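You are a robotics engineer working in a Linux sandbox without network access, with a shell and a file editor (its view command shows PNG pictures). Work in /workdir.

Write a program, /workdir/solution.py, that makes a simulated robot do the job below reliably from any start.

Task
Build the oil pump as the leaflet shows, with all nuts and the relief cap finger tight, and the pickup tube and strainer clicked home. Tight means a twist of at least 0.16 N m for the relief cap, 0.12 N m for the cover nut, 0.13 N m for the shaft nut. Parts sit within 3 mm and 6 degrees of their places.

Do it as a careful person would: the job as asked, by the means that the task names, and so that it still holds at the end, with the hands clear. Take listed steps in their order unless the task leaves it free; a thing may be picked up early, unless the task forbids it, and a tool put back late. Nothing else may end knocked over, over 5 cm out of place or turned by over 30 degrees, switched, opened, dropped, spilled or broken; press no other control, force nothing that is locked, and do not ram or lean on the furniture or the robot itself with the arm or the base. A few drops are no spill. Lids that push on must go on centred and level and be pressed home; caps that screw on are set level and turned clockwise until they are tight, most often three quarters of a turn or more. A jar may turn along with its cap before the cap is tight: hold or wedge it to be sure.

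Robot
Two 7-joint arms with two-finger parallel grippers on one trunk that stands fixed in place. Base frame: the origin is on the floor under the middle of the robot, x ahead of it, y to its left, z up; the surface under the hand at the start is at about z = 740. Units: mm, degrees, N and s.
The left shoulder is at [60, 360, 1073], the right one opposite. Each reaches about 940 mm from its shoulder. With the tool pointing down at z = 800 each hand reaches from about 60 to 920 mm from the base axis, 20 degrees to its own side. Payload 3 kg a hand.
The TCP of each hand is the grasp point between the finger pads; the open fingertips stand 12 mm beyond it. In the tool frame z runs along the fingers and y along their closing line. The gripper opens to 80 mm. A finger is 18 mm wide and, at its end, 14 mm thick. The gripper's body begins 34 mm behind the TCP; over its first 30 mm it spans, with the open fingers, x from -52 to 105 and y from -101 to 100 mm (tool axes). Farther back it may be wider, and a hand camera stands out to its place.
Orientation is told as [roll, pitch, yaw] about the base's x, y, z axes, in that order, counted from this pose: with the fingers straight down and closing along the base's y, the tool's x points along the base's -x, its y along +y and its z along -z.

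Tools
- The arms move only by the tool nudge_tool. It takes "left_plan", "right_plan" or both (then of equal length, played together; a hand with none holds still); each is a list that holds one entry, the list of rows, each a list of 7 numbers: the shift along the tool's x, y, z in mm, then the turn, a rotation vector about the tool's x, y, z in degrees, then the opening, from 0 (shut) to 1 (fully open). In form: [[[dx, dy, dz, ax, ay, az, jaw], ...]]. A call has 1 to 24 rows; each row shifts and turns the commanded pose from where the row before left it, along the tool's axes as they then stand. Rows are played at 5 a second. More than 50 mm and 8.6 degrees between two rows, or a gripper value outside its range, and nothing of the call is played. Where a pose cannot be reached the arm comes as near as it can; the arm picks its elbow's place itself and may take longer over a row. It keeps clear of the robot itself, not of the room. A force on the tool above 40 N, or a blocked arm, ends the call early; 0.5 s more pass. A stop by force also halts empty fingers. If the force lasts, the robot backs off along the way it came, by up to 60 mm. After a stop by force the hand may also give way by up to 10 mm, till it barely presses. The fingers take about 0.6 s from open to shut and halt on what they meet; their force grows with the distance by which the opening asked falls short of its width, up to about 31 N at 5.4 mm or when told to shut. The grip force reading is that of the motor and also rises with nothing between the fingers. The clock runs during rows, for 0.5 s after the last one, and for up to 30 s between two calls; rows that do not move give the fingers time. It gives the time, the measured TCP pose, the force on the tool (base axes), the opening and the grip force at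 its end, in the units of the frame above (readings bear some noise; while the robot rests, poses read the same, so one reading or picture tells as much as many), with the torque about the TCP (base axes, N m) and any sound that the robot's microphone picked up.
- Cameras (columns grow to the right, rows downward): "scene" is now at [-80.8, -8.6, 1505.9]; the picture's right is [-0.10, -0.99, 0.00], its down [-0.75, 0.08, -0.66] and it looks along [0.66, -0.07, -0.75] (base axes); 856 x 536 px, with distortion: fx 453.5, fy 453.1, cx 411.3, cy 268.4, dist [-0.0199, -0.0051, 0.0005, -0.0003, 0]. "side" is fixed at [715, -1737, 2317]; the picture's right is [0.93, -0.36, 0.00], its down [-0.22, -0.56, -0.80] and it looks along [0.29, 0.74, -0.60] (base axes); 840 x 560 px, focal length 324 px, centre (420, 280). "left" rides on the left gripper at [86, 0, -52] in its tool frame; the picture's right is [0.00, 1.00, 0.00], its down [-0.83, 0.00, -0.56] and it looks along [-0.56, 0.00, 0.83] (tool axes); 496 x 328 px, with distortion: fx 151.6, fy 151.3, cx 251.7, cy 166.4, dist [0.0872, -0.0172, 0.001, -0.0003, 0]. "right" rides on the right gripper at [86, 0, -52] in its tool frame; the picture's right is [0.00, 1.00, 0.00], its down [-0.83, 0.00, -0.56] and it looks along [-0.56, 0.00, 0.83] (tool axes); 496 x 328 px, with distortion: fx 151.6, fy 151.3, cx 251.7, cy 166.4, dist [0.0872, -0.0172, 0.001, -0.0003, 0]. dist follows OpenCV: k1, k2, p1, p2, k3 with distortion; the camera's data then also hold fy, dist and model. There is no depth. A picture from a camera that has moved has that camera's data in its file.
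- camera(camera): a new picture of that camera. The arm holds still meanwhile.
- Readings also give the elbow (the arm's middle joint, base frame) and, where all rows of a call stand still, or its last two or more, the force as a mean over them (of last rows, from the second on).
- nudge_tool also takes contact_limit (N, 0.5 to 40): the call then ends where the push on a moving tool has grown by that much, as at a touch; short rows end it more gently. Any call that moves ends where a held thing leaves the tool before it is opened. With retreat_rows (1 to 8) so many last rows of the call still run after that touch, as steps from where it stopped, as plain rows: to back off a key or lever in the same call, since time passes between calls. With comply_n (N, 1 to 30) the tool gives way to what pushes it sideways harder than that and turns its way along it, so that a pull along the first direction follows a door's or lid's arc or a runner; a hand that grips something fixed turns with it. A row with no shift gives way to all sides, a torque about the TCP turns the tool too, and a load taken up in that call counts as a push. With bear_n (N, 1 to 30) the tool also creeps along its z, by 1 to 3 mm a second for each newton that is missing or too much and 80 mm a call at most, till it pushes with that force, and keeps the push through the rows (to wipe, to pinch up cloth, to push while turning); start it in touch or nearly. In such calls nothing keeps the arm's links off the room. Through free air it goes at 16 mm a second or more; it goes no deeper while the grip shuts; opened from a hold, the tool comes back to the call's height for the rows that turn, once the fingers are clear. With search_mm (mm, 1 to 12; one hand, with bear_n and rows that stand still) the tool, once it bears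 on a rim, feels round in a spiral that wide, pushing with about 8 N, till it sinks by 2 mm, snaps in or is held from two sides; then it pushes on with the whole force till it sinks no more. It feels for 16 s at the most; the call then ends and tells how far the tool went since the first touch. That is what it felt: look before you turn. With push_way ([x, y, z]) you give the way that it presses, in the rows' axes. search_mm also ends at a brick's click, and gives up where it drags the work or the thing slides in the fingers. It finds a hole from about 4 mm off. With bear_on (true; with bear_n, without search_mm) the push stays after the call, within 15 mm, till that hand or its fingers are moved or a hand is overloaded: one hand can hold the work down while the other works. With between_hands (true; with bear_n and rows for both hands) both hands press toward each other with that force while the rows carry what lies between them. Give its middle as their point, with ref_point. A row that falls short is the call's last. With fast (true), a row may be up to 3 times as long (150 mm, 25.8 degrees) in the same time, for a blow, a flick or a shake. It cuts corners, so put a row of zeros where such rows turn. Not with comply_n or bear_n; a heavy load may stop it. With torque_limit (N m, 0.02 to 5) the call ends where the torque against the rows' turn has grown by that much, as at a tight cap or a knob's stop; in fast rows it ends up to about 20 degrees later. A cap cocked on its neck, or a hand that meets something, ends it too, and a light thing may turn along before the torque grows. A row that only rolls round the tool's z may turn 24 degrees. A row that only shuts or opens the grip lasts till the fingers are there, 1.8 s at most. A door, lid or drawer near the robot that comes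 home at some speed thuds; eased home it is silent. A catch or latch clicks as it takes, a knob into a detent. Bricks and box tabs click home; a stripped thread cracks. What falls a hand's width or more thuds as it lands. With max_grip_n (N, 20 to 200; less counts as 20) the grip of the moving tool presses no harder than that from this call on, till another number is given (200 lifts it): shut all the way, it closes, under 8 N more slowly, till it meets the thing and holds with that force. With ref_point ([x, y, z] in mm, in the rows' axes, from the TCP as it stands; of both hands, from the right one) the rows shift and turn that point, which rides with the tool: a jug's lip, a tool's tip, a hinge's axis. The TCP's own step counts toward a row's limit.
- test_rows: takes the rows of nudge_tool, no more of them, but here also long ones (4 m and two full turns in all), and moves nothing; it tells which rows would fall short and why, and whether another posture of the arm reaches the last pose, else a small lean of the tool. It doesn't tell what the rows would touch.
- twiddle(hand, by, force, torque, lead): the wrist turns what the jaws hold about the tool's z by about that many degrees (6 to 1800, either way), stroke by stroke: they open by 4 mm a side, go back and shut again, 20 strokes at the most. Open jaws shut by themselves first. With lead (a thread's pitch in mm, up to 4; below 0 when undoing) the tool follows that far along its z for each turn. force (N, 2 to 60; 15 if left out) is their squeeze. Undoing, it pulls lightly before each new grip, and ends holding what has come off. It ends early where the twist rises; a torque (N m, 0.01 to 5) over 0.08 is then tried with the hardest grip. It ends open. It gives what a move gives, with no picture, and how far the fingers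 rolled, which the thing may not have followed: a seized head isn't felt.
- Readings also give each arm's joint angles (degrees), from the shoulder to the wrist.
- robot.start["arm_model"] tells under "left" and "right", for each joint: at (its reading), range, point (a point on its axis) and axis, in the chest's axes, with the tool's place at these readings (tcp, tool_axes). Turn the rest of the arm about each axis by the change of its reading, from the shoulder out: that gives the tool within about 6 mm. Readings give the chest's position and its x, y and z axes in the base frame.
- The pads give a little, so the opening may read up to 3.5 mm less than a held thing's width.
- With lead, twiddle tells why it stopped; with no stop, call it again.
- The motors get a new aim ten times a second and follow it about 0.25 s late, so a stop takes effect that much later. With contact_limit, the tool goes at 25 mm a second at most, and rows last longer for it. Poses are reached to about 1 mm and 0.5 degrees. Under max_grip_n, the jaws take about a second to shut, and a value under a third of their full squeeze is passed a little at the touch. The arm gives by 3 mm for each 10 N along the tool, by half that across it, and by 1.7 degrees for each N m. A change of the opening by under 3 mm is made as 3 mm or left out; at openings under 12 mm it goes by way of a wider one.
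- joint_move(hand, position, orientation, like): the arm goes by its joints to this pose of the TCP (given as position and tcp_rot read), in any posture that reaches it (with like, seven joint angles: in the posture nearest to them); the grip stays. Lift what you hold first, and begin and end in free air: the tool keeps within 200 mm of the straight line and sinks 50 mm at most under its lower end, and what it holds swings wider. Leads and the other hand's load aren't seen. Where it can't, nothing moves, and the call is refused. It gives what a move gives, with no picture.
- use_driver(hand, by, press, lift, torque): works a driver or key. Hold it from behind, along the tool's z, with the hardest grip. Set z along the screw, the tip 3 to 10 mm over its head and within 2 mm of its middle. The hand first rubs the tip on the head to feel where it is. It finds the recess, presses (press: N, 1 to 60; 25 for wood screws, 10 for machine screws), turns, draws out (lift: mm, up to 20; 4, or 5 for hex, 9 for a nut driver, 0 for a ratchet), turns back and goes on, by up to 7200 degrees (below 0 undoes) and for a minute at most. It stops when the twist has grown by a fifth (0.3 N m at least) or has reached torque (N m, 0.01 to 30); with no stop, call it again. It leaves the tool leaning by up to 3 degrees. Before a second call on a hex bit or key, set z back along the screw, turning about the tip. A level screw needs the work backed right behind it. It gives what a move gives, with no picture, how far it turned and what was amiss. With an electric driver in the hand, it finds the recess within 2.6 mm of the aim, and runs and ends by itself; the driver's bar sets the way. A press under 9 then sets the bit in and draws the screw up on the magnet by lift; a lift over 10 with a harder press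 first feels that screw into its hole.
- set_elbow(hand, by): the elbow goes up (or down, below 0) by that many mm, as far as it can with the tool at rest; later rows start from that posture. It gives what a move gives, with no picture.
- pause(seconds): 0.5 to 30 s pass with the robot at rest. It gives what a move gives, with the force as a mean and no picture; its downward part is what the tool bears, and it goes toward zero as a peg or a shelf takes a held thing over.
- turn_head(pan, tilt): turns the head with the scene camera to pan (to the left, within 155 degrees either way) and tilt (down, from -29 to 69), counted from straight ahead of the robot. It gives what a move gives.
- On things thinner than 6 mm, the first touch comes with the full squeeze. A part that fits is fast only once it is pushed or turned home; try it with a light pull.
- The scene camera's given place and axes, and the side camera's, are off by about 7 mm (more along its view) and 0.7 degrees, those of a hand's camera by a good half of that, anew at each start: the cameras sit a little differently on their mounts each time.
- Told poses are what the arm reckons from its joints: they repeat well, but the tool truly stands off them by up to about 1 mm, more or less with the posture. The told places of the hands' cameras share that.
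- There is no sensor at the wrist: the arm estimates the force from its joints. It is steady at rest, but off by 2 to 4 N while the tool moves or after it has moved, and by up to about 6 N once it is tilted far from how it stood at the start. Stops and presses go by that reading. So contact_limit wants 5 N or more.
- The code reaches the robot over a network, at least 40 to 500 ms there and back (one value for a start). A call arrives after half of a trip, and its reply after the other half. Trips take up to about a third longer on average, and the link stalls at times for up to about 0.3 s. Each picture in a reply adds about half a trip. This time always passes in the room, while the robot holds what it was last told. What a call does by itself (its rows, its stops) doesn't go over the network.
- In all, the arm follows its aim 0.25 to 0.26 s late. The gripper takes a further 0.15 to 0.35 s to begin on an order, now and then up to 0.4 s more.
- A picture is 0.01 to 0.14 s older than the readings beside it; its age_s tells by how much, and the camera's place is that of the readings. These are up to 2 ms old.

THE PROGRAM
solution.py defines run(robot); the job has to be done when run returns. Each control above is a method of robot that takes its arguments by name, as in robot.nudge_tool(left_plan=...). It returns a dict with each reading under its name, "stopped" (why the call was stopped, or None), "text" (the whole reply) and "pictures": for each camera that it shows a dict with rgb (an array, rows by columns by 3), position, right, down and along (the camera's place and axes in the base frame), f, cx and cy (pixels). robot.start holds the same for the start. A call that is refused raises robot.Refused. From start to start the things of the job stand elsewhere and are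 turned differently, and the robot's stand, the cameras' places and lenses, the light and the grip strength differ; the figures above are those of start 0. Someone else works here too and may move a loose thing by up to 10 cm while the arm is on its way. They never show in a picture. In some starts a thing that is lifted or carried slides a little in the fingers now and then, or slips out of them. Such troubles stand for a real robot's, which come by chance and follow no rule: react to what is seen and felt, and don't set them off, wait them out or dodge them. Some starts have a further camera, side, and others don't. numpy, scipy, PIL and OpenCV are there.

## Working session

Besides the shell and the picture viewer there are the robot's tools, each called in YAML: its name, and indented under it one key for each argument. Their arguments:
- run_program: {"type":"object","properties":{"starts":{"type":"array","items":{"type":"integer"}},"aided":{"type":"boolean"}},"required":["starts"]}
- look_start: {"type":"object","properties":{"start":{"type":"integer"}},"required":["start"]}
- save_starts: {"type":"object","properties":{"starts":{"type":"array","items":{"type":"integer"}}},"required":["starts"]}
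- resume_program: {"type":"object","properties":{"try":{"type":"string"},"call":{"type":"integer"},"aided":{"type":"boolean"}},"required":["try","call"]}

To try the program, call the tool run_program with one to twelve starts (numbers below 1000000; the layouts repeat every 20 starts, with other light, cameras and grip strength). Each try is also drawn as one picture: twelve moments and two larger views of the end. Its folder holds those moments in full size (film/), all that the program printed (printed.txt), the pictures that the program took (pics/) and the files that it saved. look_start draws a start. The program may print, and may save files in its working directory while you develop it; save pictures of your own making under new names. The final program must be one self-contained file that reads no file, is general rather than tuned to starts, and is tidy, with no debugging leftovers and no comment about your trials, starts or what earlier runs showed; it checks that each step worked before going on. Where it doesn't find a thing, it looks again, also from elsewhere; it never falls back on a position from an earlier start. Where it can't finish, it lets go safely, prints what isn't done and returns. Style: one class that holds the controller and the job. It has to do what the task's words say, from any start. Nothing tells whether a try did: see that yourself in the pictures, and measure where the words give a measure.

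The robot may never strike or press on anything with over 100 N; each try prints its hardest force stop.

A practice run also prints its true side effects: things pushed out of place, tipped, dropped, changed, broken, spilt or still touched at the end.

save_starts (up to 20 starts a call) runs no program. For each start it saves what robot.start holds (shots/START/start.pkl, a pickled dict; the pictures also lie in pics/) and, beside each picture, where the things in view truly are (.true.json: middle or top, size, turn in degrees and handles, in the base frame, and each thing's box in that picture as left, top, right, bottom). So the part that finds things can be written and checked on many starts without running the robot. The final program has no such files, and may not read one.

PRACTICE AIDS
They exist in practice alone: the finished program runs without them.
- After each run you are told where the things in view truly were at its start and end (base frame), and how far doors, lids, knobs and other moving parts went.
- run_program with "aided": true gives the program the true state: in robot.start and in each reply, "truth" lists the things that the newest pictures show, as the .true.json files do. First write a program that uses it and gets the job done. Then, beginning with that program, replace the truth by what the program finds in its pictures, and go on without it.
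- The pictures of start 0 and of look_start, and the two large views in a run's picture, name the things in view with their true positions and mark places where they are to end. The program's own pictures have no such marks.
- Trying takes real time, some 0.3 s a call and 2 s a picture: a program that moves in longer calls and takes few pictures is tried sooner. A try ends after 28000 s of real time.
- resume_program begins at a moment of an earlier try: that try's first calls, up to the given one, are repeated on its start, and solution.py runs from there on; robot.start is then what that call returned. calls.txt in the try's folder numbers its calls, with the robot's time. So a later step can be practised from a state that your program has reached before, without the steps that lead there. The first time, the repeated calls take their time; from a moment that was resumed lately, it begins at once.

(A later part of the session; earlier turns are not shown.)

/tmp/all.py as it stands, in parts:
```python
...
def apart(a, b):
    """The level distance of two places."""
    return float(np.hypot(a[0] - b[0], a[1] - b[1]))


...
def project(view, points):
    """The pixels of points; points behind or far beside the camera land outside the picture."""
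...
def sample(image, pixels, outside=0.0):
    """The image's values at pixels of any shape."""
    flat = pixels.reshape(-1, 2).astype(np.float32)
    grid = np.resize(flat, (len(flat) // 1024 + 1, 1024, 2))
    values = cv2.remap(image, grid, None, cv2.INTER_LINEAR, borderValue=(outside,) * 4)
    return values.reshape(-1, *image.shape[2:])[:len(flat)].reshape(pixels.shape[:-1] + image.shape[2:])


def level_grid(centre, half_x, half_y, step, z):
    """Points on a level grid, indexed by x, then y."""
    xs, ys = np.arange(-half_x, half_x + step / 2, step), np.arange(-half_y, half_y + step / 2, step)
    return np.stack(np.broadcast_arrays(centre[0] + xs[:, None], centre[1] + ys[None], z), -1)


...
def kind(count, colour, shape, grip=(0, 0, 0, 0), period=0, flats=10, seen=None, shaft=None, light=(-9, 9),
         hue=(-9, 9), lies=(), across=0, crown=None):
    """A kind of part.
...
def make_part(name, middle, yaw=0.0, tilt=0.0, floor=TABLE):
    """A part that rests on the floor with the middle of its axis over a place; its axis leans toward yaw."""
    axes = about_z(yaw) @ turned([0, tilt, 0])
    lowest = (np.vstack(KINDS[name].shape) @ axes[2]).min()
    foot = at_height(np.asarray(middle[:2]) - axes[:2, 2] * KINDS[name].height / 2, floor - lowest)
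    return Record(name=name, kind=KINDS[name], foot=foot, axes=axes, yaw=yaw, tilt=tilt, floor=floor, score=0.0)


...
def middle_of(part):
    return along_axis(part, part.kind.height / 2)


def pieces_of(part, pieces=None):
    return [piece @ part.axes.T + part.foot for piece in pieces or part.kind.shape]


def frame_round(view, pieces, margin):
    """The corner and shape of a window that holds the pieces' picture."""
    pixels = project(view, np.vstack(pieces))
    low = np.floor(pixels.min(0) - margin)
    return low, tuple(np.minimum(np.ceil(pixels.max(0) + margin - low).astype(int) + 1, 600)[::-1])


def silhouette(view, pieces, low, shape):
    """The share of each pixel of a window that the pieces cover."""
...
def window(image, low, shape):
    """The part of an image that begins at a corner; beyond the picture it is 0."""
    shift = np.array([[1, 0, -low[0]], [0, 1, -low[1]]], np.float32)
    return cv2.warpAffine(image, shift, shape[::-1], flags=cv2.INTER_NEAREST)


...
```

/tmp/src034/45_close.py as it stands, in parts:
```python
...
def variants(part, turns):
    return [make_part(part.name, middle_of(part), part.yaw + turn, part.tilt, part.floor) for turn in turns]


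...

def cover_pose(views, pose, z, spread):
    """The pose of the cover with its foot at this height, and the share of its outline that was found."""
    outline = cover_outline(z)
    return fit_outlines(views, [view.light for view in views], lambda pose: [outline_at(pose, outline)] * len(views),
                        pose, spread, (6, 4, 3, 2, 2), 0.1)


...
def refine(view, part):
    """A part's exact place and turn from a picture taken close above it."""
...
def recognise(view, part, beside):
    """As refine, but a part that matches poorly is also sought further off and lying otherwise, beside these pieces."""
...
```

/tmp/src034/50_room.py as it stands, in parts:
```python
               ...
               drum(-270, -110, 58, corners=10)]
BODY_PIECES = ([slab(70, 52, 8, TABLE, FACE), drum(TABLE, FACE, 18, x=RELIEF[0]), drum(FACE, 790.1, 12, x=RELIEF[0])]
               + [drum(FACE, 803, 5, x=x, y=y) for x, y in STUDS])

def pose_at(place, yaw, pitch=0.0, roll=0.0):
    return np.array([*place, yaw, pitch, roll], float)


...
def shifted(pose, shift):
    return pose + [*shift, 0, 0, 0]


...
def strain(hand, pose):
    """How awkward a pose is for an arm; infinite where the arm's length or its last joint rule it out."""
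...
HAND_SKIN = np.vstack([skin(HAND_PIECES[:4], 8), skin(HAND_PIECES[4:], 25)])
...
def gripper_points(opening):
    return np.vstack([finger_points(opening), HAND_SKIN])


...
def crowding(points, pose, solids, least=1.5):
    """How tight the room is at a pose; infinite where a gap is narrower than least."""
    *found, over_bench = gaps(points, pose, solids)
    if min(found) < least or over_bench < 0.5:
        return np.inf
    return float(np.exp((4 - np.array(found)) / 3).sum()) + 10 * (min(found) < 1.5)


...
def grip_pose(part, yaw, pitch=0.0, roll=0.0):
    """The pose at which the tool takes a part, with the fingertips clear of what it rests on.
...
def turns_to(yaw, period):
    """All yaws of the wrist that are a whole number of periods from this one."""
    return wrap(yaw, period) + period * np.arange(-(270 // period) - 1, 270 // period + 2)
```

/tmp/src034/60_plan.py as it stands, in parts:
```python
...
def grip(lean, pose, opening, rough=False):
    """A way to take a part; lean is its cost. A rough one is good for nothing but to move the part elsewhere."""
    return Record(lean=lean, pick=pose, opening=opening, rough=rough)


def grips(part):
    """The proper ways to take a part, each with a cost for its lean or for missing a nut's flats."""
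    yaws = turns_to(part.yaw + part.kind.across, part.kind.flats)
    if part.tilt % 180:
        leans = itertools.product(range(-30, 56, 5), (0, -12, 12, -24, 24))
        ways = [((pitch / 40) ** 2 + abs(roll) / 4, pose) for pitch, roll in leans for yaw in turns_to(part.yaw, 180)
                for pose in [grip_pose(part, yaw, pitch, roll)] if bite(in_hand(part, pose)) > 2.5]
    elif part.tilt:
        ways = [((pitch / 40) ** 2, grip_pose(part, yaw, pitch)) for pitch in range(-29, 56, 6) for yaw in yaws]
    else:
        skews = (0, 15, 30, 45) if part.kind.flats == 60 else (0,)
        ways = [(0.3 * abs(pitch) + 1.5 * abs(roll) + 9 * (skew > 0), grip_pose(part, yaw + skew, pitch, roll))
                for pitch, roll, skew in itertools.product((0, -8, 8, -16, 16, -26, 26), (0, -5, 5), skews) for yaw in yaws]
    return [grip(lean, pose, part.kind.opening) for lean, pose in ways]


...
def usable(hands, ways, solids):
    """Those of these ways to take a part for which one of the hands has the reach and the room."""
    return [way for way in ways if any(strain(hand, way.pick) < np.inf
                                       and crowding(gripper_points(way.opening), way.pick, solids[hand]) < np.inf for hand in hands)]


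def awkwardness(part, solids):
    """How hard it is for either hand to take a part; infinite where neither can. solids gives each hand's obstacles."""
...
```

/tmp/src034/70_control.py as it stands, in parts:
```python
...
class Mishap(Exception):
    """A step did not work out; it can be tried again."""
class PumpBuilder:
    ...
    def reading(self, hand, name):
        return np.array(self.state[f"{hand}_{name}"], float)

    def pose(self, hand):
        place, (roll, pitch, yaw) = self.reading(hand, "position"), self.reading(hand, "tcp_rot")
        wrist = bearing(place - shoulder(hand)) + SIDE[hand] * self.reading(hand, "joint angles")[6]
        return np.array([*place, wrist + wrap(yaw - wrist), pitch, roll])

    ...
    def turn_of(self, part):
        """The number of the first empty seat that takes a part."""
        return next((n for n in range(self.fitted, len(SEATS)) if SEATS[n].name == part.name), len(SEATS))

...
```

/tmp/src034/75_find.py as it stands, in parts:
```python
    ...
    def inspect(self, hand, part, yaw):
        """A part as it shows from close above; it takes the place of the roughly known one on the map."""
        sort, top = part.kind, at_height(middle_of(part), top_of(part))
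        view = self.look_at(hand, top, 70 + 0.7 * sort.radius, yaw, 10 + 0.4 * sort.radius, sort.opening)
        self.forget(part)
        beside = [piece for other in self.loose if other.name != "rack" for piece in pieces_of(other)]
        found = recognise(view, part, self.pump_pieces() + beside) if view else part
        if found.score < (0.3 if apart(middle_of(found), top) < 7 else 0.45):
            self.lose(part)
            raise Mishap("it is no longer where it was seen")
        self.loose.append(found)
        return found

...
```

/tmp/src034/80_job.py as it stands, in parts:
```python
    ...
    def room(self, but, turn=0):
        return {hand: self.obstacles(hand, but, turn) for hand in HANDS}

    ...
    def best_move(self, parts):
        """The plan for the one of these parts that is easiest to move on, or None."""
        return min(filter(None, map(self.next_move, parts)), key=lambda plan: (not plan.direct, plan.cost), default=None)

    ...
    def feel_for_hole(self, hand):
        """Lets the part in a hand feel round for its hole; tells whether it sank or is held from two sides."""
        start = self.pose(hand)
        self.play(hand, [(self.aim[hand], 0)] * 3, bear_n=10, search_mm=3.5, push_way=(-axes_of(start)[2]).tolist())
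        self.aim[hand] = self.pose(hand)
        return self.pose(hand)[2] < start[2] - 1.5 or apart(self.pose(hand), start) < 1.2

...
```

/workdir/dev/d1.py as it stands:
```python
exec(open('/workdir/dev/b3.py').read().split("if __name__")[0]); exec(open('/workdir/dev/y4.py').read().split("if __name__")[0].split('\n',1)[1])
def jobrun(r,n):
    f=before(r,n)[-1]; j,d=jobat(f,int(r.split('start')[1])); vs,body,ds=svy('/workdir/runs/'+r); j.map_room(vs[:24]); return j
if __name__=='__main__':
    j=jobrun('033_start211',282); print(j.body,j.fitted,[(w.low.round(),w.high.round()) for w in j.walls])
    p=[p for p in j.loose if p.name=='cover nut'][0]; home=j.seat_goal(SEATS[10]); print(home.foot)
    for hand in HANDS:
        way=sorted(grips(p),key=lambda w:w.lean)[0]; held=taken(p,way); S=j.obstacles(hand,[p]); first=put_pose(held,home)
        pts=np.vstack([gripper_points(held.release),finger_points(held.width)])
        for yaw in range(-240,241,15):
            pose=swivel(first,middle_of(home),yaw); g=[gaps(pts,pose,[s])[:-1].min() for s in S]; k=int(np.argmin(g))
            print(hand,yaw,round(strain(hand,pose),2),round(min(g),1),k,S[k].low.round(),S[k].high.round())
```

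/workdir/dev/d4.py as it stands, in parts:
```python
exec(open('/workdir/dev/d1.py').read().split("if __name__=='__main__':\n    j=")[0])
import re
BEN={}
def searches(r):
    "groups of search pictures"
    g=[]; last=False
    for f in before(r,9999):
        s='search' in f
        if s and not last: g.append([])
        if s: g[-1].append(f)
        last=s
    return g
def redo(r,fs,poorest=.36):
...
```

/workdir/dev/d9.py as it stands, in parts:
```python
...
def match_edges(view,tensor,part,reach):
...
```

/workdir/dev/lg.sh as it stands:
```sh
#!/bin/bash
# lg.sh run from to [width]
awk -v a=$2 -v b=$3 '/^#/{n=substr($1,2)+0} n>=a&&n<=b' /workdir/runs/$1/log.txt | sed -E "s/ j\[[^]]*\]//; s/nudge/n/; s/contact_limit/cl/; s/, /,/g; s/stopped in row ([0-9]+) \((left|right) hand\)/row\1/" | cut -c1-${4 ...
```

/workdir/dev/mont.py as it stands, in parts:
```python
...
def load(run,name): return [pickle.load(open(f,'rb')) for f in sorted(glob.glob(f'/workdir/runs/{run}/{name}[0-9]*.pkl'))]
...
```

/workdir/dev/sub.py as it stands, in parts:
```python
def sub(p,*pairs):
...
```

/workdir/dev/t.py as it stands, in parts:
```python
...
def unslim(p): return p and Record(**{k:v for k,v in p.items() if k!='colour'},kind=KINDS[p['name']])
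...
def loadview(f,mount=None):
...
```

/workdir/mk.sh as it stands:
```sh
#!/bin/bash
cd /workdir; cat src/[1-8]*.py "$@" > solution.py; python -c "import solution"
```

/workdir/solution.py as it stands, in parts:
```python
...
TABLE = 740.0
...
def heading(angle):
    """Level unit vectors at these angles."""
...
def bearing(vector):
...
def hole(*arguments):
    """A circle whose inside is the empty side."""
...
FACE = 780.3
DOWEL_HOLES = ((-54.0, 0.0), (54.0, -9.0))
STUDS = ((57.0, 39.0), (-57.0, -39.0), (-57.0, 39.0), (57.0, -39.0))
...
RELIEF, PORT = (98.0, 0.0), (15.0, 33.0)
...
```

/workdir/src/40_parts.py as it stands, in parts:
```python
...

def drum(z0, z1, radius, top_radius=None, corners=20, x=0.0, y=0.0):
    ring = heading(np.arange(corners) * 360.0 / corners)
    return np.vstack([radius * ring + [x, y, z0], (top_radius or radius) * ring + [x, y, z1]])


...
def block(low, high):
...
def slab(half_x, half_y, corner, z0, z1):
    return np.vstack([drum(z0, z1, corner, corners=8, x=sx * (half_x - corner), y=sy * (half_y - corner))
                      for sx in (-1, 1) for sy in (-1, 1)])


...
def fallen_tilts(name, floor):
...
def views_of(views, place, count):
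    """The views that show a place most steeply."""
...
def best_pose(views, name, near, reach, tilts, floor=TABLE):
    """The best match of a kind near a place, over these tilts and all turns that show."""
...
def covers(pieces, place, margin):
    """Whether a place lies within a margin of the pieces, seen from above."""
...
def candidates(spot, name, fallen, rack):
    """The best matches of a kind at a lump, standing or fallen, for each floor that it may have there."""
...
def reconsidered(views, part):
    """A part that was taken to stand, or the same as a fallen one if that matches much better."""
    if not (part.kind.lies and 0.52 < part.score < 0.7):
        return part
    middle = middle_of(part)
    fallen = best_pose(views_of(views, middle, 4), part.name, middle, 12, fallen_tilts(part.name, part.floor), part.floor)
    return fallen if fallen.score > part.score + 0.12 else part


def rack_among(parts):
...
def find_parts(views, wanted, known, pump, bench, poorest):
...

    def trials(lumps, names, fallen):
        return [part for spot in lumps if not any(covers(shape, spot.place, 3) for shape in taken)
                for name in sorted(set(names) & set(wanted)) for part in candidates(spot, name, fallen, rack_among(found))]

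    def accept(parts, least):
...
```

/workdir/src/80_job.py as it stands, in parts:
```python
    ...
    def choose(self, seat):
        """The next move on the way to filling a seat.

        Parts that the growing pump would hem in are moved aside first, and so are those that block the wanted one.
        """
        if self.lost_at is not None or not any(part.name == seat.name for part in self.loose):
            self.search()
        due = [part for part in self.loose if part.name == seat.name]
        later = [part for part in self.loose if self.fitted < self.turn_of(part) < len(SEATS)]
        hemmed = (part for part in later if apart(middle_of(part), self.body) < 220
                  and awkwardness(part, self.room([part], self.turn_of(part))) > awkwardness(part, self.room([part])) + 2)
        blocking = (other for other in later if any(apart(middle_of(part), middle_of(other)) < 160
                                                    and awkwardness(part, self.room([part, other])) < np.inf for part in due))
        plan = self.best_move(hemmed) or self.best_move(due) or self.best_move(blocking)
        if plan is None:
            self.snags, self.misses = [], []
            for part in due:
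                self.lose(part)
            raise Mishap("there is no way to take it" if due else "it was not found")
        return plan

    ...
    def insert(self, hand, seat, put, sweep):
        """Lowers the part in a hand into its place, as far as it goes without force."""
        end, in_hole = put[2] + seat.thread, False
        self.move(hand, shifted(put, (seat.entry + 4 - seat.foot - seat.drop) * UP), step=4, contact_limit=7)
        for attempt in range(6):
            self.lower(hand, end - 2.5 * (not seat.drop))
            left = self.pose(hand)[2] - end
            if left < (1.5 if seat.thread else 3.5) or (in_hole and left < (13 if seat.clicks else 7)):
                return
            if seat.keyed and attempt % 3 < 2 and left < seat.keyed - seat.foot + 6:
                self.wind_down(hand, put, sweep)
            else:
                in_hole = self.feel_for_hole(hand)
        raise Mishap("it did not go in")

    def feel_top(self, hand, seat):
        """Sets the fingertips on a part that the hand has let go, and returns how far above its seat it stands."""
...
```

```bash
cd /workdir && cat > /tmp/e.py <<'E'
exec(open('/workdir/dev/sub.py').read())
sub('45_close.py','''def cover_pose(views''','''def match_edges(view, slopes, part, reach):
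    """As match_part, by how well the picture's edges follow the silhouette; slopes holds its gradient's products."""
    pieces, middle = pieces_of(part), middle_of(part)
    low, shape = frame_round(view, pieces, 4)
    mask = cv2.GaussianBlur(silhouette(view, pieces, low, shape), (0, 0), 1.0)
    rim = np.abs(mask - 0.5) < 0.18
    angles = np.arctan2(*np.gradient(mask))[rim][::2]
    shifts = level_grid((0, 0), reach, reach, 0.6, 0.0).reshape(-1, 1, 3)
    pixels = np.argwhere(rim)[::2, ::-1] + low + project(view, middle + shifts) - project(view, middle)
    xx, xy, yy = np.moveaxis(sample(slopes, pixels), -1, 0)
    across = (xx - yy) * np.cos(2 * angles) + 2 * xy * np.sin(2 * angles)
    scores = (np.maximum(across, 0) / (xx + yy + 0.028 ** 2)).mean(1)
    return Record(**{**vars(part), "foot": part.foot + shifts[scores.argmax(), 0], "score": float(scores.max())})


def cap_pose(view, cap):
    """The relief cap as it truly rests, which its colour does not tell; its edges and its black bore do."""
    def best(parts):
        return max((match_edges(view, slopes, part, 8) for part in parts), key=lambda part: part.score)

    dy, dx = np.gradient(np.log(cv2.GaussianBlur(view.rgb, (0, 0), 1.0) + 10), axis=(0, 1))
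    slopes = cv2.GaussianBlur(np.dstack([product.mean(-1) for product in (dx * dx, dx * dy, dy * dy)]), (0, 0), 0.7)
    standing, lying, inverted = (best(make_part(cap.name, middle_of(cap), yaw, tilt, cap.floor)
                                      for yaw in range(0, 360 if tilt == 90 else 60, 6)) for tilt in (0, 90, 180))
    bore = level_grid(middle_of(inverted), 6, 6, 2.0, cap.floor + cap.kind.height)
    if lying.score > max(standing.score, inverted.score):
        found = best(variants(lying, range(-4, 5, 2)))
    elif np.median(sample(view.light, project(view, bore))) < -1.5:
        found = inverted
    else:
        found = refine(view, standing) if cap.tilt else cap
    return Record(**{**vars(found), "score": cap.score})


def cover_pose(views''')
sub('75_find.py','''        if found.score < (0.3 if''','''        if view and part.name == "relief cap":
            found = cap_pose(view, found)
        if found.score < (0.3 if''')
E
python /tmp/e.py; ./mk.sh dev/hook.py dev/full.py; cat > dev/d10.py <<'E'
exec(open('/workdir/dev/d4.py').read().split("if __name__=='__main__':\n    for r")[0])
CAP=pickle.load(open('/tmp/cap.pkl','rb')); t0=time.time(); bad=0
for f,t in CAP:
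    v=loadview(f); L=[unslim(q) for q in v.d['loose']]; p=min([q for q in L if q.name=='relief cap'],key=lambda q:apart(q.foot,t['centre']))
    p=make_part(p.name,middle_of(p),p.yaw,p.tilt,p.floor)
    a=recognise(v,p,[pc for q in L if q.name not in('rack','relief cap') for pc in pieces_of(q)]); b=cap_pose(v,a)
    ok=abs(b.tilt-t['tilt'])<10; e=apart(middle_of(b),t['centre'])
    if not ok or t['tilt']>3 or e>1.5: print(f[-45:],t['tilt'],t['yaw'],'|',p.tilt,a.tilt,b.tilt,round(b.yaw),round(b.score,2),round(e,1),'' if ok else 'BAD')
print(len(CAP),time.time()-t0)
E
python dev/d10.py
```

```text
r/runs/030_start124/0170_nadir_relief-cap.pkl 0 103.0 | 0 0 0 40 0.71 2.6 
r/runs/030_start126/0201_nadir_relief-cap.pkl 0 140.0 | 0.0 0.0 0.0 80 0.72 1.5 
r/runs/031_start143/0560_nadir_relief-cap.pkl 0 96.0 | 0 0 0 35 0.84 1.5 
r/runs/031_start154/0460_nadir_relief-cap.pkl 0 -99.0 | 0 0 0 80 0.74 1.7 
r/runs/031_start154/0481_nadir_relief-cap.pkl 180 168.0 | 0 0 180 48 0.49 1.1 
r/runs/031_start154/0485_nadir_relief-cap.pkl 180 168.0 | 0 0 180 48 0.67 1.1 
r/runs/031_start154/0496_nadir_relief-cap.pkl 180 -150.0 | 0.0 180 180 30 0.85 1.0 
r/runs/031_start154/0519_nadir_relief-cap.pkl 90 97.0 | 0 0 90 186 0.52 1.4 
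r/runs/031_start154/0540_nadir_relief-cap.pkl 90 96.0 | 0 0 90 186 0.55 1.3 
r/runs/032_start161/0399_nadir_relief-cap.pkl 0 -30.0 | 0 0 0 30 0.73 2.0 
r/runs/032_start170/0325_nadir_relief-cap.pkl 0 52.0 | 0 0 0 51 0.75 1.6 
r/runs/032_start174/0483_nadir_relief-cap.pkl 0 -104.0 | 0 0 0 80 0.01 70.9 
r/runs/033_start208/0189_nadir_relief-cap.pkl 0 -111.0 | 0 0 0 67 0.72 2.3 
r/runs/033_start209/0180_nadir_relief-cap.pkl 0 132.0 | 0 0 0 70 0.79 1.9 
r/runs/034_start202/0200_nadir_relief-cap.pkl 180 -114.0 | 0 0 180 6 0.45 1.2 
r/runs/034_start202/0204_nadir_relief-cap.pkl 180 -114.0 | 0 0 180 6 0.44 0.8 
r/runs/034_start202/0233_nadir_relief-cap.pkl 180 160.0 | 0.0 180 180 42 0.82 0.4 
r/runs/034_start202/0255_nadir_relief-cap.pkl 90 126.0 | 0 0 90 128 0.55 1.0 
r/runs/034_start202/0315_nadir_relief-cap.pkl 90 131.0 | 0 0 90 130 0.56 0.8 
r/runs/034_start202/0381_nadir_relief-cap.pkl 90 137.0 | 0 0 90 136 0.57 0.4 
r/runs/034_start202/0385_nadir_relief-cap.pkl 90 137.0 | 0 0 90 136 0.49 1.0 
r/runs/034_start202/0395_nadir_relief-cap.pkl 90 99.0 | 0.0 0.0 90 100 0.6 0.9 
r/runs/034_start202/0399_nadir_relief-cap.pkl 90 99.0 | 0.0 0.0 90 100 0.56 0.8 
r/runs/034_start202/0418_nadir_relief-cap.pkl 90 99.0 | 0 0 90 100 0.55 0.4 
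r/runs/034_start202/0422_nadir_relief-cap.pkl 90 99.0 | 0 0 90 98 0.6 0.5 
r/runs/034_start202/0485_nadir_relief-cap.pkl 90 104.0 | 0 0 90 104 0.52 1.3 
r/runs/034_start202/0542_nadir_relief-cap.pkl 90 108.0 | 0 0 90 106 0.59 1.3 
r/runs/034_start202/0548_nadir_relief-cap.pkl 90 108.0 | 0 0 90 106 0.46 1.2 
r/runs/034_start202/0607_nadir_relief-cap.pkl 90 108.0 | 0 0 90 108 0.6 1.2 
r/runs/034_start202/0612_nadir_relief-cap.pkl 90 108.0 | 0 0 90 108 0.49 1.2 
r/runs/034_start202/0672_nadir_relief-cap.pkl 90 114.0 | 0 0 90 114 0.6 0.4 
r/runs/034_start202/0684_nadir_relief-cap.pkl 90 70.0 | 0.0 0.0 90 70 0.43 0.3 
r/runs/034_start202/0689_nadir_relief-cap.pkl 90 70.0 | 0.0 0.0 90 70 0.43 0.9 
r/runs/034_start214/0198_nadir_relief-cap.pkl 0 -99.0 | 0 0 0 80 0.79 1.6 
r/runs/034_start217/0209_nadir_relief-cap.pkl 0 -154.0 | 0 0 0 87 0.84 1.7 
r/runs/034_start219/0222_nadir_relief-cap.pkl 0 68.0 | 0 0 0 68 0.82 1.7 
86 23.417784690856934
```

```bash
cd /workdir && cat > dev/d11.py <<'E'
exec(open('/workdir/dev/d4.py').read().split("if __name__=='__main__':\n    for r")[0])
CAP=pickle.load(open('/tmp/cap.pkl','rb')); ims=[]
for f,t in CAP:
    if not any(k in f for k in ('154/0519','154/0540','202/0255','202/0684','202/0485')): continue
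    v=loadview(f); L=[unslim(q) for q in v.d['loose']]; p=min([q for q in L if q.name=='relief cap'],key=lambda q:apart(q.foot,t['centre']))
    p=make_part(p.name,middle_of(p),p.yaw,p.tilt,p.floor); b=cap_pose(v,recognise(v,p,[]))
    c=project(v,middle_of(b)).astype(int); lo=c-50; im=cv2.resize(np.clip(window(v.rgb,lo,(100,100))*2,0,255).astype(np.uint8),(300,300),interpolation=cv2.INTER_CUBIC)
    for pc in pieces_of(b): cv2.polylines(im,[cv2.convexHull(((project(v,pc)-lo)*3+1).astype(np.int32))],True,(255,255,0),1)
    ims.append(im)
cv2.imwrite('v/a.png',np.hstack(ims)[...,::-1])
E
python dev/d11.py; dev/lg.sh 034_start202 684 730 200
```

```text
#684 camera right nadir_relief-cap
> inspect relief cap 0.44 [-1.2,-1.4,0.0] true-est [0.2,0.4,-0.5] yaw 70.0/34 tilt 90
> plan right direct 3.5 [419,-171,763,154,0,0] [575,-133,804,158,0,0] 120
#685 t1211.9 n2 r [418.5,-171.6,799.1] [0.1,-0.2,154.2] F[0.8,-1.4,-2.1] M-0.01 w50.8 g0   
#686 t1213.3 set_e0 r [418.1,-172.0,799.5] [0.0,0.0,154.1] F[-0.7,-2.0,-1.4] M-0.07 w50.8 g0 {'by': 100}  ['right hand out of reach,approached as far as the arm can: row 1']
#687 camera right hover_relief-cap
#688 t1214.4 n2 r [356.6,-141.6,801.3] [0.0,0.2,154.1] F[-0.7,-1.3,-1.4] M-0.05 w50.8 g0   
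#689 camera right nadir_relief-cap
> inspect relief cap 0.45 [-0.0,0.2,0.0] true-est [0.2,0.3,-0.5] yaw 70.0/92 tilt 90
> plan right direct 3.5 [419,-171,763,152,0,0] [575,-133,804,158,0,0] 120
#690 t1215.8 n2 r [418.3,-172.2,799.8] [0.2,-0.2,152.2] F[0.9,-2.2,-2.3] M-0.02 w50.8 g0   
#691 camera right hover_relief-cap
#692 t1218.1 n8 r [418.8,-171.7,763.4] [0.2,-0.1,152.2] F[-1.7,-1.9,-1.7] M0.02 w50.8 g0 {'cl': 8}  
#693 t1219.8 n1 r [418.7,-171.4,763.6] [0.2,-0.1,152.2] F[-2.1,-1.7,-1.4] M0.04 w30.4 g34   
#694 t1221.2 n4 r [473.4,-105.7,859.0] [-0.1,-0.1,143.0] F[-1.1,-1.9,-3.2] M0.02 w30.4 g34   
#695 camera right body
> across [74,-103,859] True
> body [578.9,-35.2,268.2] [-0.1,1.6,-360.2]
> held relief cap [-0.1,0.5,-0.1] tilt 91
#696 t1222.5 n3 r [576.0,-133.1,842.0] [-0.2,-0.2,158.3] F[-0.1,-2.5,-1.8] M0.0 w30.4 g34   
#697 t1224.3 n7 r [576.0,-133.1,829.3] [-0.2,-0.2,158.2] F[-0.8,-0.9,-0.1] M0.0 w30.4 g34 {'cl': 7} row7: touch ["stopped in row 7 (right hand): the force on the tool changed by as much as was asked; 
#698 t1225.7 n11 r [576.2,-132.6,829.3] [-0.2,-0.2,158.2] F[0.1,-0.3,-0.5] M-0.04 w30.4 g34 {'cl': 7} row4: touch ["stopped in row 4 (right hand): the force on the tool changed by as much as was asked
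> feel
#699 t1242.9 n3 r [577.4,-133.8,828.7] [-0.2,0.0,158.7] F[0.9,-0.3,5.7] M0.01 w30.1 g32 {'bear_n': 10,'search_mm': 3.5,'push_way': [0.0034906514152237317,0.003490630148980776,0.9999878153526973]}  ['t
#700 t1244.2 n11 r [577.3,-134.8,828.8] [-0.4,0.1,158.7] F[0.4,-0.8,2.2] M0.05 w30.1 g32 {'cl': 7} row4: touch ["stopped in row 4 (right hand): the force on the tool changed by as much as was asked; t
> feel
#701 t1261.4 n3 r [577.6,-136.4,828.2] [-0.3,-0.1,158.3] F[0.2,-0.1,5.7] M0.01 w30.1 g33 {'bear_n': 10,'search_mm': 3.5,'push_way': [-0.0017453283658983088,0.006981249664896758,0.999974107655799]}  ['
#702 t1262.6 n11 r [578.4,-137.2,828.4] [-0.5,0.2,158.3] F[0.1,-0.8,0.3] M0.01 w30.1 g32 {'cl': 7} row3: touch ["stopped in row 3 (right hand): the force on the tool changed by as much as was asked; t
> feel
#703 t1279.8 n3 r [586.1,-139.2,825.0] [-0.2,-0.1,158.4] F[-1.6,0.9,6.6] M-0.02 w21.1 g34 {'bear_n': 10,'search_mm': 3.5,'push_way': [-0.0034906514152237317,0.008726482333333374,0.9999558309539394]}  
#704 t1281.1 n9 r [585.7,-140.4,824.0] [-0.1,0.0,158.3] F[0.1,-1.4,0.1] M0.06 w21.1 g34 {'cl': 7} row4: touch ["stopped in row 4 (right hand): the force on the tool changed by as much as was asked; th
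> feel
#705 t1289.2 n3 r [596.4,-149.7,798.1] [-0.6,-0.7,158.1] F[0.7,-1.5,0.8] M0.1 w20.8 g34 {'bear_n': 10,'search_mm': 3.5,'push_way': [-0.0,0.0017453283658983086,0.9999984769132876]} row3: it sank and be
#706 t1290.8 n5 r [596.8,-150.0,807.5] [-0.6,-0.7,158.1] F[-1.3,-0.6,-0.7] M-0.2 w20.8 g34 {'cl': 7}  
#707 t1293.6 n11 r [598.4,-153.0,806.8] [-0.1,-0.1,37.7] F[4.3,-8.2,2.1] M0.01 w20.1 g33   
#708 t1298.6 n14 r [597.6,-151.6,810.3] [0.3,0.0,37.8] F[-0.5,-2.1,-0.8] M-0.04 w20.5 g34 {'torque_limit': 0.6}  
#709 t1299.5 n1 r [597.6,-151.1,810.4] [0.2,0.0,38.0] F[-0.2,-2.3,-0.7] M-0.11 w31.6 g0   
#710 t1301.3 n6 r [597.1,-151.0,854.9] [0.2,0.0,38.0] F[-0.2,-2.4,-1.2] M-0.09 w31.6 g0   
> FIT relief cap 6
#711 t1305.5 n17 r [541.6,-20.2,857.9] [0.2,-0.2,158.4] F[-1.9,-1.5,-1.3] M0.13 w31.6 g0   
#712 camera right body
> body [575.6,-35.9,264.6] [-0.6,1.2,-359.6]
#713 t1307.2 n5 r [566.4,-133.4,842.7] [-0.2,0.1,159.3] F[-0.2,-0.8,-3.3] M-0.01 w42.5 g0   
#714 t1309.0 n10 r [566.6,-133.6,823.9] [0.0,0.0,159.3] F[0.3,-1.0,-1.4] M0.01 w42.5 g0 {'cl': 7} row7: touch ["stopped in row 7 (right hand): the force on the tool changed by as much as was asked; th
#715 t1310.2 n1 r [565.5,-140.5,824.6] [0.6,-0.2,159.4] F[-7.1,-17.4,3.5] M0.05 w20.1 g34   
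#716 t1312.0 n1 r [565.4,-141.9,824.7] [0.6,-0.2,159.4] F[-0.3,-0.2,-1.7] M-0.04 w31.3 g0   
#717 t1313.8 n6 r [566.5,-133.7,868.4] [0.1,0.1,159.4] F[1.6,-2.0,-0.8] M-0.04 w31.3 g0   
> FIT relief cap 6
#718 t1318.4 n20 r [502.6,-213.3,929.5] [0.2,0.2,0.2] F[-0.5,-0.5,-2.5] M-0.03 w20.1 g34   
#719 camera right search
#720 t1319.9 n4 r [653.7,-213.2,929.3] [0.1,0.0,-0.1] F[1.0,0.6,-2.2] M0.02 w20.1 g34   
#721 camera right search
#722 t1322.9 n11 r [339.2,-560.4,1000.8] [0.1,0.0,-0.1] F[0.4,-2.0,-2.9] M0.02 w19.8 g34   
#723 t1327.9 n18 l [502.0,-52.4,926.3] [0.2,-0.3,-0.3] F[0.4,0.5,0.7] M0.18 w0.0 g26   
#724 camera left search
#725 t1330.1 n4 l [651.6,-54.8,927.7] [0.2,-0.3,-0.3] F[1.8,1.1,1.2] M0.15 w0.0 g27   
#726 camera left search
#727 t1334.6 n14 l [370.3,440.3,927.9] [0.4,-0.5,-55.3] F[0.4,0.1,1.0] M0.23 w0.0 g26   
#728 camera left search
#729 t1336.1 n4 l [510.5,428.3,929.3] [0.4,0.1,-70.5] F[0.8,-0.4,1.3] M0.28 w0.0 g26   
#730 camera left search
```

View /workdir/v/a.png

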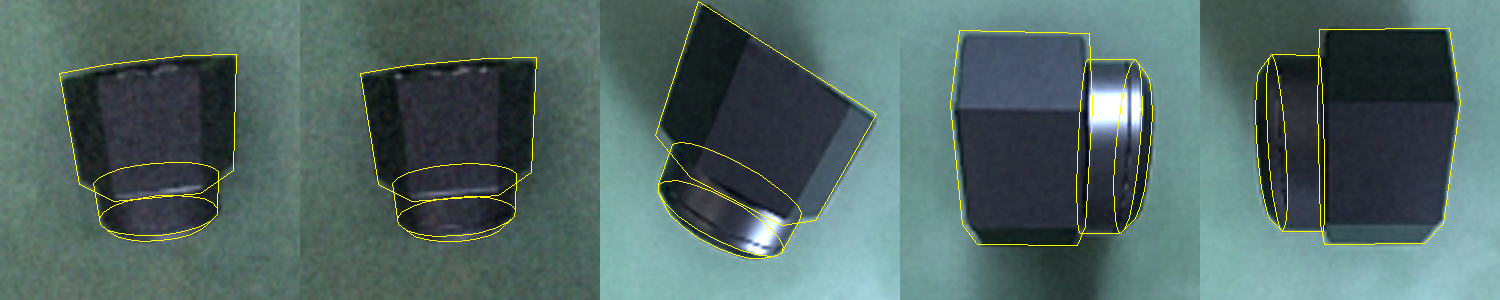

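```bash
cd /workdir && awk 'length>120 {print FILENAME":"FNR": "$0}' src/*.py; python - <<'E'
import ast,re,collections
src=''.join(open(f).read() for f in sorted(__import__('glob').glob('/workdir/src/[1-8]*.py')))
t=ast.parse(src)
names=collections.Counter(re.findall(r'[A-Za-z_]\w*',src))
for n in ast.walk(t):
    if isinstance(n,(ast.FunctionDef,ast.ClassDef)) and names[n.name]<2: print('unused def',n.name)
    if isinstance(n,ast.FunctionDef):
        used={x.id for x in ast.walk(n) if isinstance(x,ast.Name) and isinstance(x.ctx,ast.Load)}
        for a in n.args.args:
            if a.arg not in used and a.arg!='self': print('unused arg',n.name,a.arg)
        for x in ast.walk(n):
            if isinstance(x,ast.Name) and isinstance(x.ctx,ast.Store) and x.id not in used and x.id!='_': print('unused var',n.name,x.id)
for n in t.body:
    if isinstance(n,ast.Assign):
        for x in ast.walk(n.targets[0]):
            if isinstance(x,ast.Name) and names[x.id]<2: print('unused const',x.id)
print(len(src.splitlines()))
E
```

```text
src/40_parts.py:65:     "cover": kind(1, "grey", [slab(70, 52, 8, 0, 10), block((-33, -16, 10), (33, 16, 22)), drum(10, 24, 13, x=15, y=33)],
src/40_parts.py:70:     "drive gear": kind(1, "grey", [drum(0, 10, 32), drum(10, 20, 15)], (24, 29.6, 50, 40), light=(-9, -0.15), lies=(180,)),
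src/40_parts.py:310:     if sort.colour != spot.colour or (fallen and not sort.lies) or not sort.radius / 4 - 2 < spot.radius < sort.radius + 12:
src/40_parts.py:327:     fallen = best_pose(views_of(views, middle, 4), part.name, middle, 12, fallen_tilts(part.name, part.floor), part.floor)
src/40_parts.py:349:                 for name in sorted(set(names) & set(wanted)) for part in candidates(spot, name, fallen, rack_among(found))]
src/40_parts.py:353:             if part.score > least and part.name in wanted and not any(covers(shape, middle_of(part), 3) for shape in taken):
src/45_close.py:5:     holes = [hole(*place, z + 10, 5.7, 12) for place in STUDS] + [hole(*place, z + 10, 5.4, 12) for place in DOWEL_HOLES]
src/60_plan.py:60:                 for pitch, roll, skew in itertools.product((0, -8, 8, -16, 16, -26, 26), (0, -5, 5), skews) for yaw in yaws]
src/60_plan.py:77:         ways += [grip(cost, pose_at(place, yaw, pitch), opening, True) for yaw in turns_to(part.yaw + skew, 360) if opening < 80]
src/60_plan.py:84:                                        and crowding(gripper_points(way.opening), way.pick, solids[hand]) < np.inf for hand in hands)]
src/60_plan.py:149:     return round(bearing([part.kind.height / 2, part.kind.shape[0][0, 0]]) / 2) * (part.tilt > 0 and "gear" not in part.name)
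src/60_plan.py:214:     cost = strain(holder, brace) + sum(crowding(HAND_SKIN, shifted(brace, -back * axes[:, 2]), solids) for back in (0, 25))
src/70_control.py:188:         poses.sort(key=lambda pose: apart(pose, self.aim[hand]) + 2 * apart(pose, centre) + pose[2] + abs(pose[3] - yaw) / 4)
src/80_job.py:57:         return min(filter(None, map(self.next_move, parts)), key=lambda plan: (not plan.direct, plan.cost), default=None)
src/80_job.py:69:                   and awkwardness(part, self.room([part], self.turn_of(part))) > awkwardness(part, self.room([part])) + 2)
src/80_job.py:71:                                                     and awkwardness(part, self.room([part, other])) < np.inf for part in due))
unused def run
unused def __init__
1913
```

```bash
cd /workdir && cat > /tmp/e.py <<'E'
exec(open('/workdir/dev/sub.py').read())
sub('40_parts.py','''    "cover": kind(1, "grey", [slab(70, 52, 8, 0, 10), block((-33, -16, 10), (33, 16, 22)), drum(10, 24, 13, x=15, y=33)],
                  (25, 65.5, 80, 80), period=180, flats=180, light=(0.1, 9), across=90, crown=22),''',
'''    "cover": kind(1, "grey", [slab(70, 52, 8, 0, 10), block((-33, -16, 10), (33, 16, 22)), drum(10, 24, 13, at=PORT)],
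                  (25, 65.5, 80, 80), period=180, flats=180, light=(0.1, 9), across=90, crown=22),''',
'''def drum(z0, z1, radius, top_radius=None, corners=20, x=0.0, y=0.0):
    ring = heading(np.arange(corners) * 360.0 / corners)
    return np.vstack([radius * ring + [x, y, z0], (top_radius or radius) * ring + [x, y, z1]])''',
'''def drum(z0, z1, radius, top_radius=None, corners=20, at=(0, 0)):
    ring = heading(np.arange(corners) * 360.0 / corners)
    return np.vstack([radius * ring + [*at, z0], (top_radius or radius) * ring + [*at, z1]])''',
'''corners=8, x=sx * (half_x - corner), y=sy * (half_y - corner))''','''corners=8, at=(sx * (half_x - corner), sy * (half_y - corner)))''',
''' (24, 29.6, 50, 40), light=(-9, -0.15), lies=(180,)),''',''' (24, 29.6, 50, 40), light=(-9, -0.15),
                       lies=(180,)),''',
'''    if sort.colour != spot.colour or (fallen and not sort.lies) or not sort.radius / 4 - 2 < spot.radius < sort.radius + 12:
''','''    fits = sort.colour == spot.colour and sort.radius / 4 - 2 < spot.radius < sort.radius + 12
    if not fits or (fallen and not sort.lies):
''',
'''    middle = middle_of(part)
    fallen = best_pose(views_of(views, middle, 4), part.name, middle, 12, fallen_tilts(part.name, part.floor), part.floor)
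''','''    middle, tilts = middle_of(part), fallen_tilts(part.name, part.floor)
    fallen = best_pose(views_of(views, middle, 4), part.name, middle, 12, tilts, part.floor)
''',
'''    def trials(lumps, names, fallen):
        return [part for spot in lumps if not any(covers(shape, spot.place, 3) for shape in taken)
                for name in sorted(set(names) & set(wanted)) for part in candidates(spot, name, fallen, rack_among(found))]
''','''    def unexplained(place):
        return not any(covers(shape, place, 3) for shape in taken)

    def trials(lumps, names, fallen):
        return [part for spot in lumps if unexplained(spot.place) for name in sorted(set(names) & set(wanted))
                for part in candidates(spot, name, fallen, rack_among(found))]
''',
'''and not any(covers(shape, middle_of(part), 3) for shape in taken):''','''and unexplained(middle_of(part)):''')
sub('50_room.py','''drum(TABLE, FACE, 18, x=RELIEF[0]), drum(FACE, 790.1, 12, x=RELIEF[0])]
               + [drum(FACE, 803, 5, x=x, y=y) for x, y in STUDS])''','''drum(TABLE, FACE, 18, at=RELIEF), drum(FACE, 790.1, 12, at=RELIEF)]
               + [drum(FACE, 803, 5, at=place) for place in STUDS])''')
sub('45_close.py','''    holes = [hole(*place, z + 10, 5.7, 12) for place in STUDS] + [hole(*place, z + 10, 5.4, 12) for place in DOWEL_HOLES]
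''','''    holes = [hole(*place, z + 10, 5.7 if place in STUDS else 5.4, 12) for place in STUDS + DOWEL_HOLES]
''')
sub('60_plan.py','''        skews = (0, 15, 30, 45) if part.kind.flats == 60 else (0,)
        ways = [(0.3 * abs(pitch) + 1.5 * abs(roll) + 9 * (skew > 0), grip_pose(part, yaw + skew, pitch, roll))
                for pitch, roll, skew in itertools.product((0, -8, 8, -16, 16, -26, 26), (0, -5, 5), skews) for yaw in yaws]
''','''        skews = (0, 15, 30, 45) if part.kind.flats == 60 else (0,)
        leans = itertools.product((0, -8, 8, -16, 16, -26, 26), (0, -5, 5), skews)
        ways = [(0.3 * abs(pitch) + 1.5 * abs(roll) + 9 * (skew > 0), grip_pose(part, yaw + skew, pitch, roll))
                for pitch, roll, skew in leans for yaw in yaws]
''',
'''        ways += [grip(cost, pose_at(place, yaw, pitch), opening, True) for yaw in turns_to(part.yaw + skew, 360) if opening < 80]
''','''        if opening < 80:
            ways += [grip(cost, pose_at(place, yaw, pitch), opening, True) for yaw in turns_to(part.yaw + skew, 360)]
''',
'''    return [way for way in ways if any(strain(hand, way.pick) < np.inf
                                       and crowding(gripper_points(way.opening), way.pick, solids[hand]) < np.inf for hand in hands)]
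''','''    return [way for way in ways if any(crowding(gripper_points(way.opening), way.pick, solids[hand]) < np.inf
                                       for hand in hands if strain(hand, way.pick) < np.inf)]
''',
'''    return round(bearing([part.kind.height / 2, part.kind.shape[0][0, 0]]) / 2) * (part.tilt > 0 and "gear" not in part.name)
''','''    if part.tilt == 0 or "gear" in part.name:
        return 0
    return round(bearing([part.kind.height / 2, part.kind.shape[0][0, 0]]) / 2)
''',
'''    cost = strain(holder, brace) + sum(crowding(HAND_SKIN, shifted(brace, -back * axes[:, 2]), solids) for back in (0, 25))
''','''    cost = strain(holder, brace)
    cost += sum(crowding(HAND_SKIN, shifted(brace, -back * axes[:, 2]), solids) for back in (0, 25))
''')
sub('70_control.py','''        poses.sort(key=lambda pose: apart(pose, self.aim[hand]) + 2 * apart(pose, centre) + pose[2] + abs(pose[3] - yaw) / 4)
''','''        poses.sort(key=lambda pose: apart(pose, self.aim[hand]) + 2 * apart(pose, centre) + pose[2]
                   + abs(pose[3] - yaw) / 4)
''')
sub('80_job.py','''        return min(filter(None, map(self.next_move, parts)), key=lambda plan: (not plan.direct, plan.cost), default=None)
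''','''        plans = filter(None, map(self.next_move, parts))
        return min(plans, key=lambda plan: (not plan.direct, plan.cost), default=None)

    def gets_hemmed_in(self, part):
        """Whether the growing pump will make a part harder to take by the time of its turn."""
        return (apart(middle_of(part), self.body) < 220 and awkwardness(part, self.room([part], self.turn_of(part)))
                > awkwardness(part, self.room([part])) + 2)

    def frees(self, other, part):
        """Whether a part can be taken once another one beside it is gone."""
        return apart(middle_of(part), middle_of(other)) < 160 and awkwardness(part, self.room([part, other])) < np.inf
''',
'''        hemmed = (part for part in later if apart(middle_of(part), self.body) < 220
                  and awkwardness(part, self.room([part], self.turn_of(part))) > awkwardness(part, self.room([part])) + 2)
        blocking = (other for other in later if any(apart(middle_of(part), middle_of(other)) < 160
                                                    and awkwardness(part, self.room([part, other])) < np.inf for part in due))
        plan = self.best_move(hemmed) or self.best_move(due) or self.best_move(blocking)
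''','''        blocking = (other for other in later if any(self.frees(other, part) for part in due))
        plan = self.best_move(filter(self.gets_hemmed_in, later)) or self.best_move(due) or self.best_move(blocking)
''',
'''                in_hole = self.feel_for_hole(hand)
''','''                in_hole = self.feel_for_hole(hand)
            if self.reading(hand, "grip_width") < self.held[hand].width - 4:
                raise Mishap("it has turned in the fingers")
''')
E
python /tmp/e.py; grep -n "drum(.*[xy]=" src/*.py; awk 'length>120 {print FILENAME":"FNR": "$0}' src/*.py; ./mk.sh && wc solution.py; cat dev/z3.py | head -30
```

```text
 1933 12381 98853 solution.py
exec(open('/workdir/dev/y4.py').read().split("if __name__")[0])
runs=sorted(sum([glob.glob(f'/workdir/runs/{p}_start*') for p in sys.argv[2:]],[]))
for r in runs[int(sys.argv[1])::2]:
    try: vs,body,ds=svy(r)
    except Exception as e: print(r[-12:],'skip',repr(e)[:50]); continue
    t0=time.time(); bench,walls=map_bench(vs)
    f=find_parts(vs,['rack']+[s.name for s in SEATS],[],[placed(body,p) for p in BODY_PIECES],bench,.22)
    T=[t for d in ds[:len(files(r,'survey'))] for t in d['truth'] or []]
    bad=[]
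    for p in f:
        c=[t for t in T if p.name in NM.get(t['name'],t['name'])]
        if c and min(apart(t['centre'],middle_of(p)) for t in c)>5: bad.append((p.name,round(min(apart(t['centre'],middle_of(p)) for t in c))))
    print(r[-12:],len(vs),len(f),round(time.time()-t0),'low',[(p.name,p.tilt,round(p.score,2)) for p in f if p.score<.55 or (p.tilt and p.name!='tube')],'rack',[round(p.score,2) for p in f if p.name=='rack'],'BAD' if bad else '',bad or '',flush=True)
```

```bash
cd /workdir && rm -rf /tmp/src035 && cp -r src /tmp/src035 && ./mk.sh && df -h /workdir | tail -1
```

```text
/dev/vda        252G   12G   71G  14% /
```

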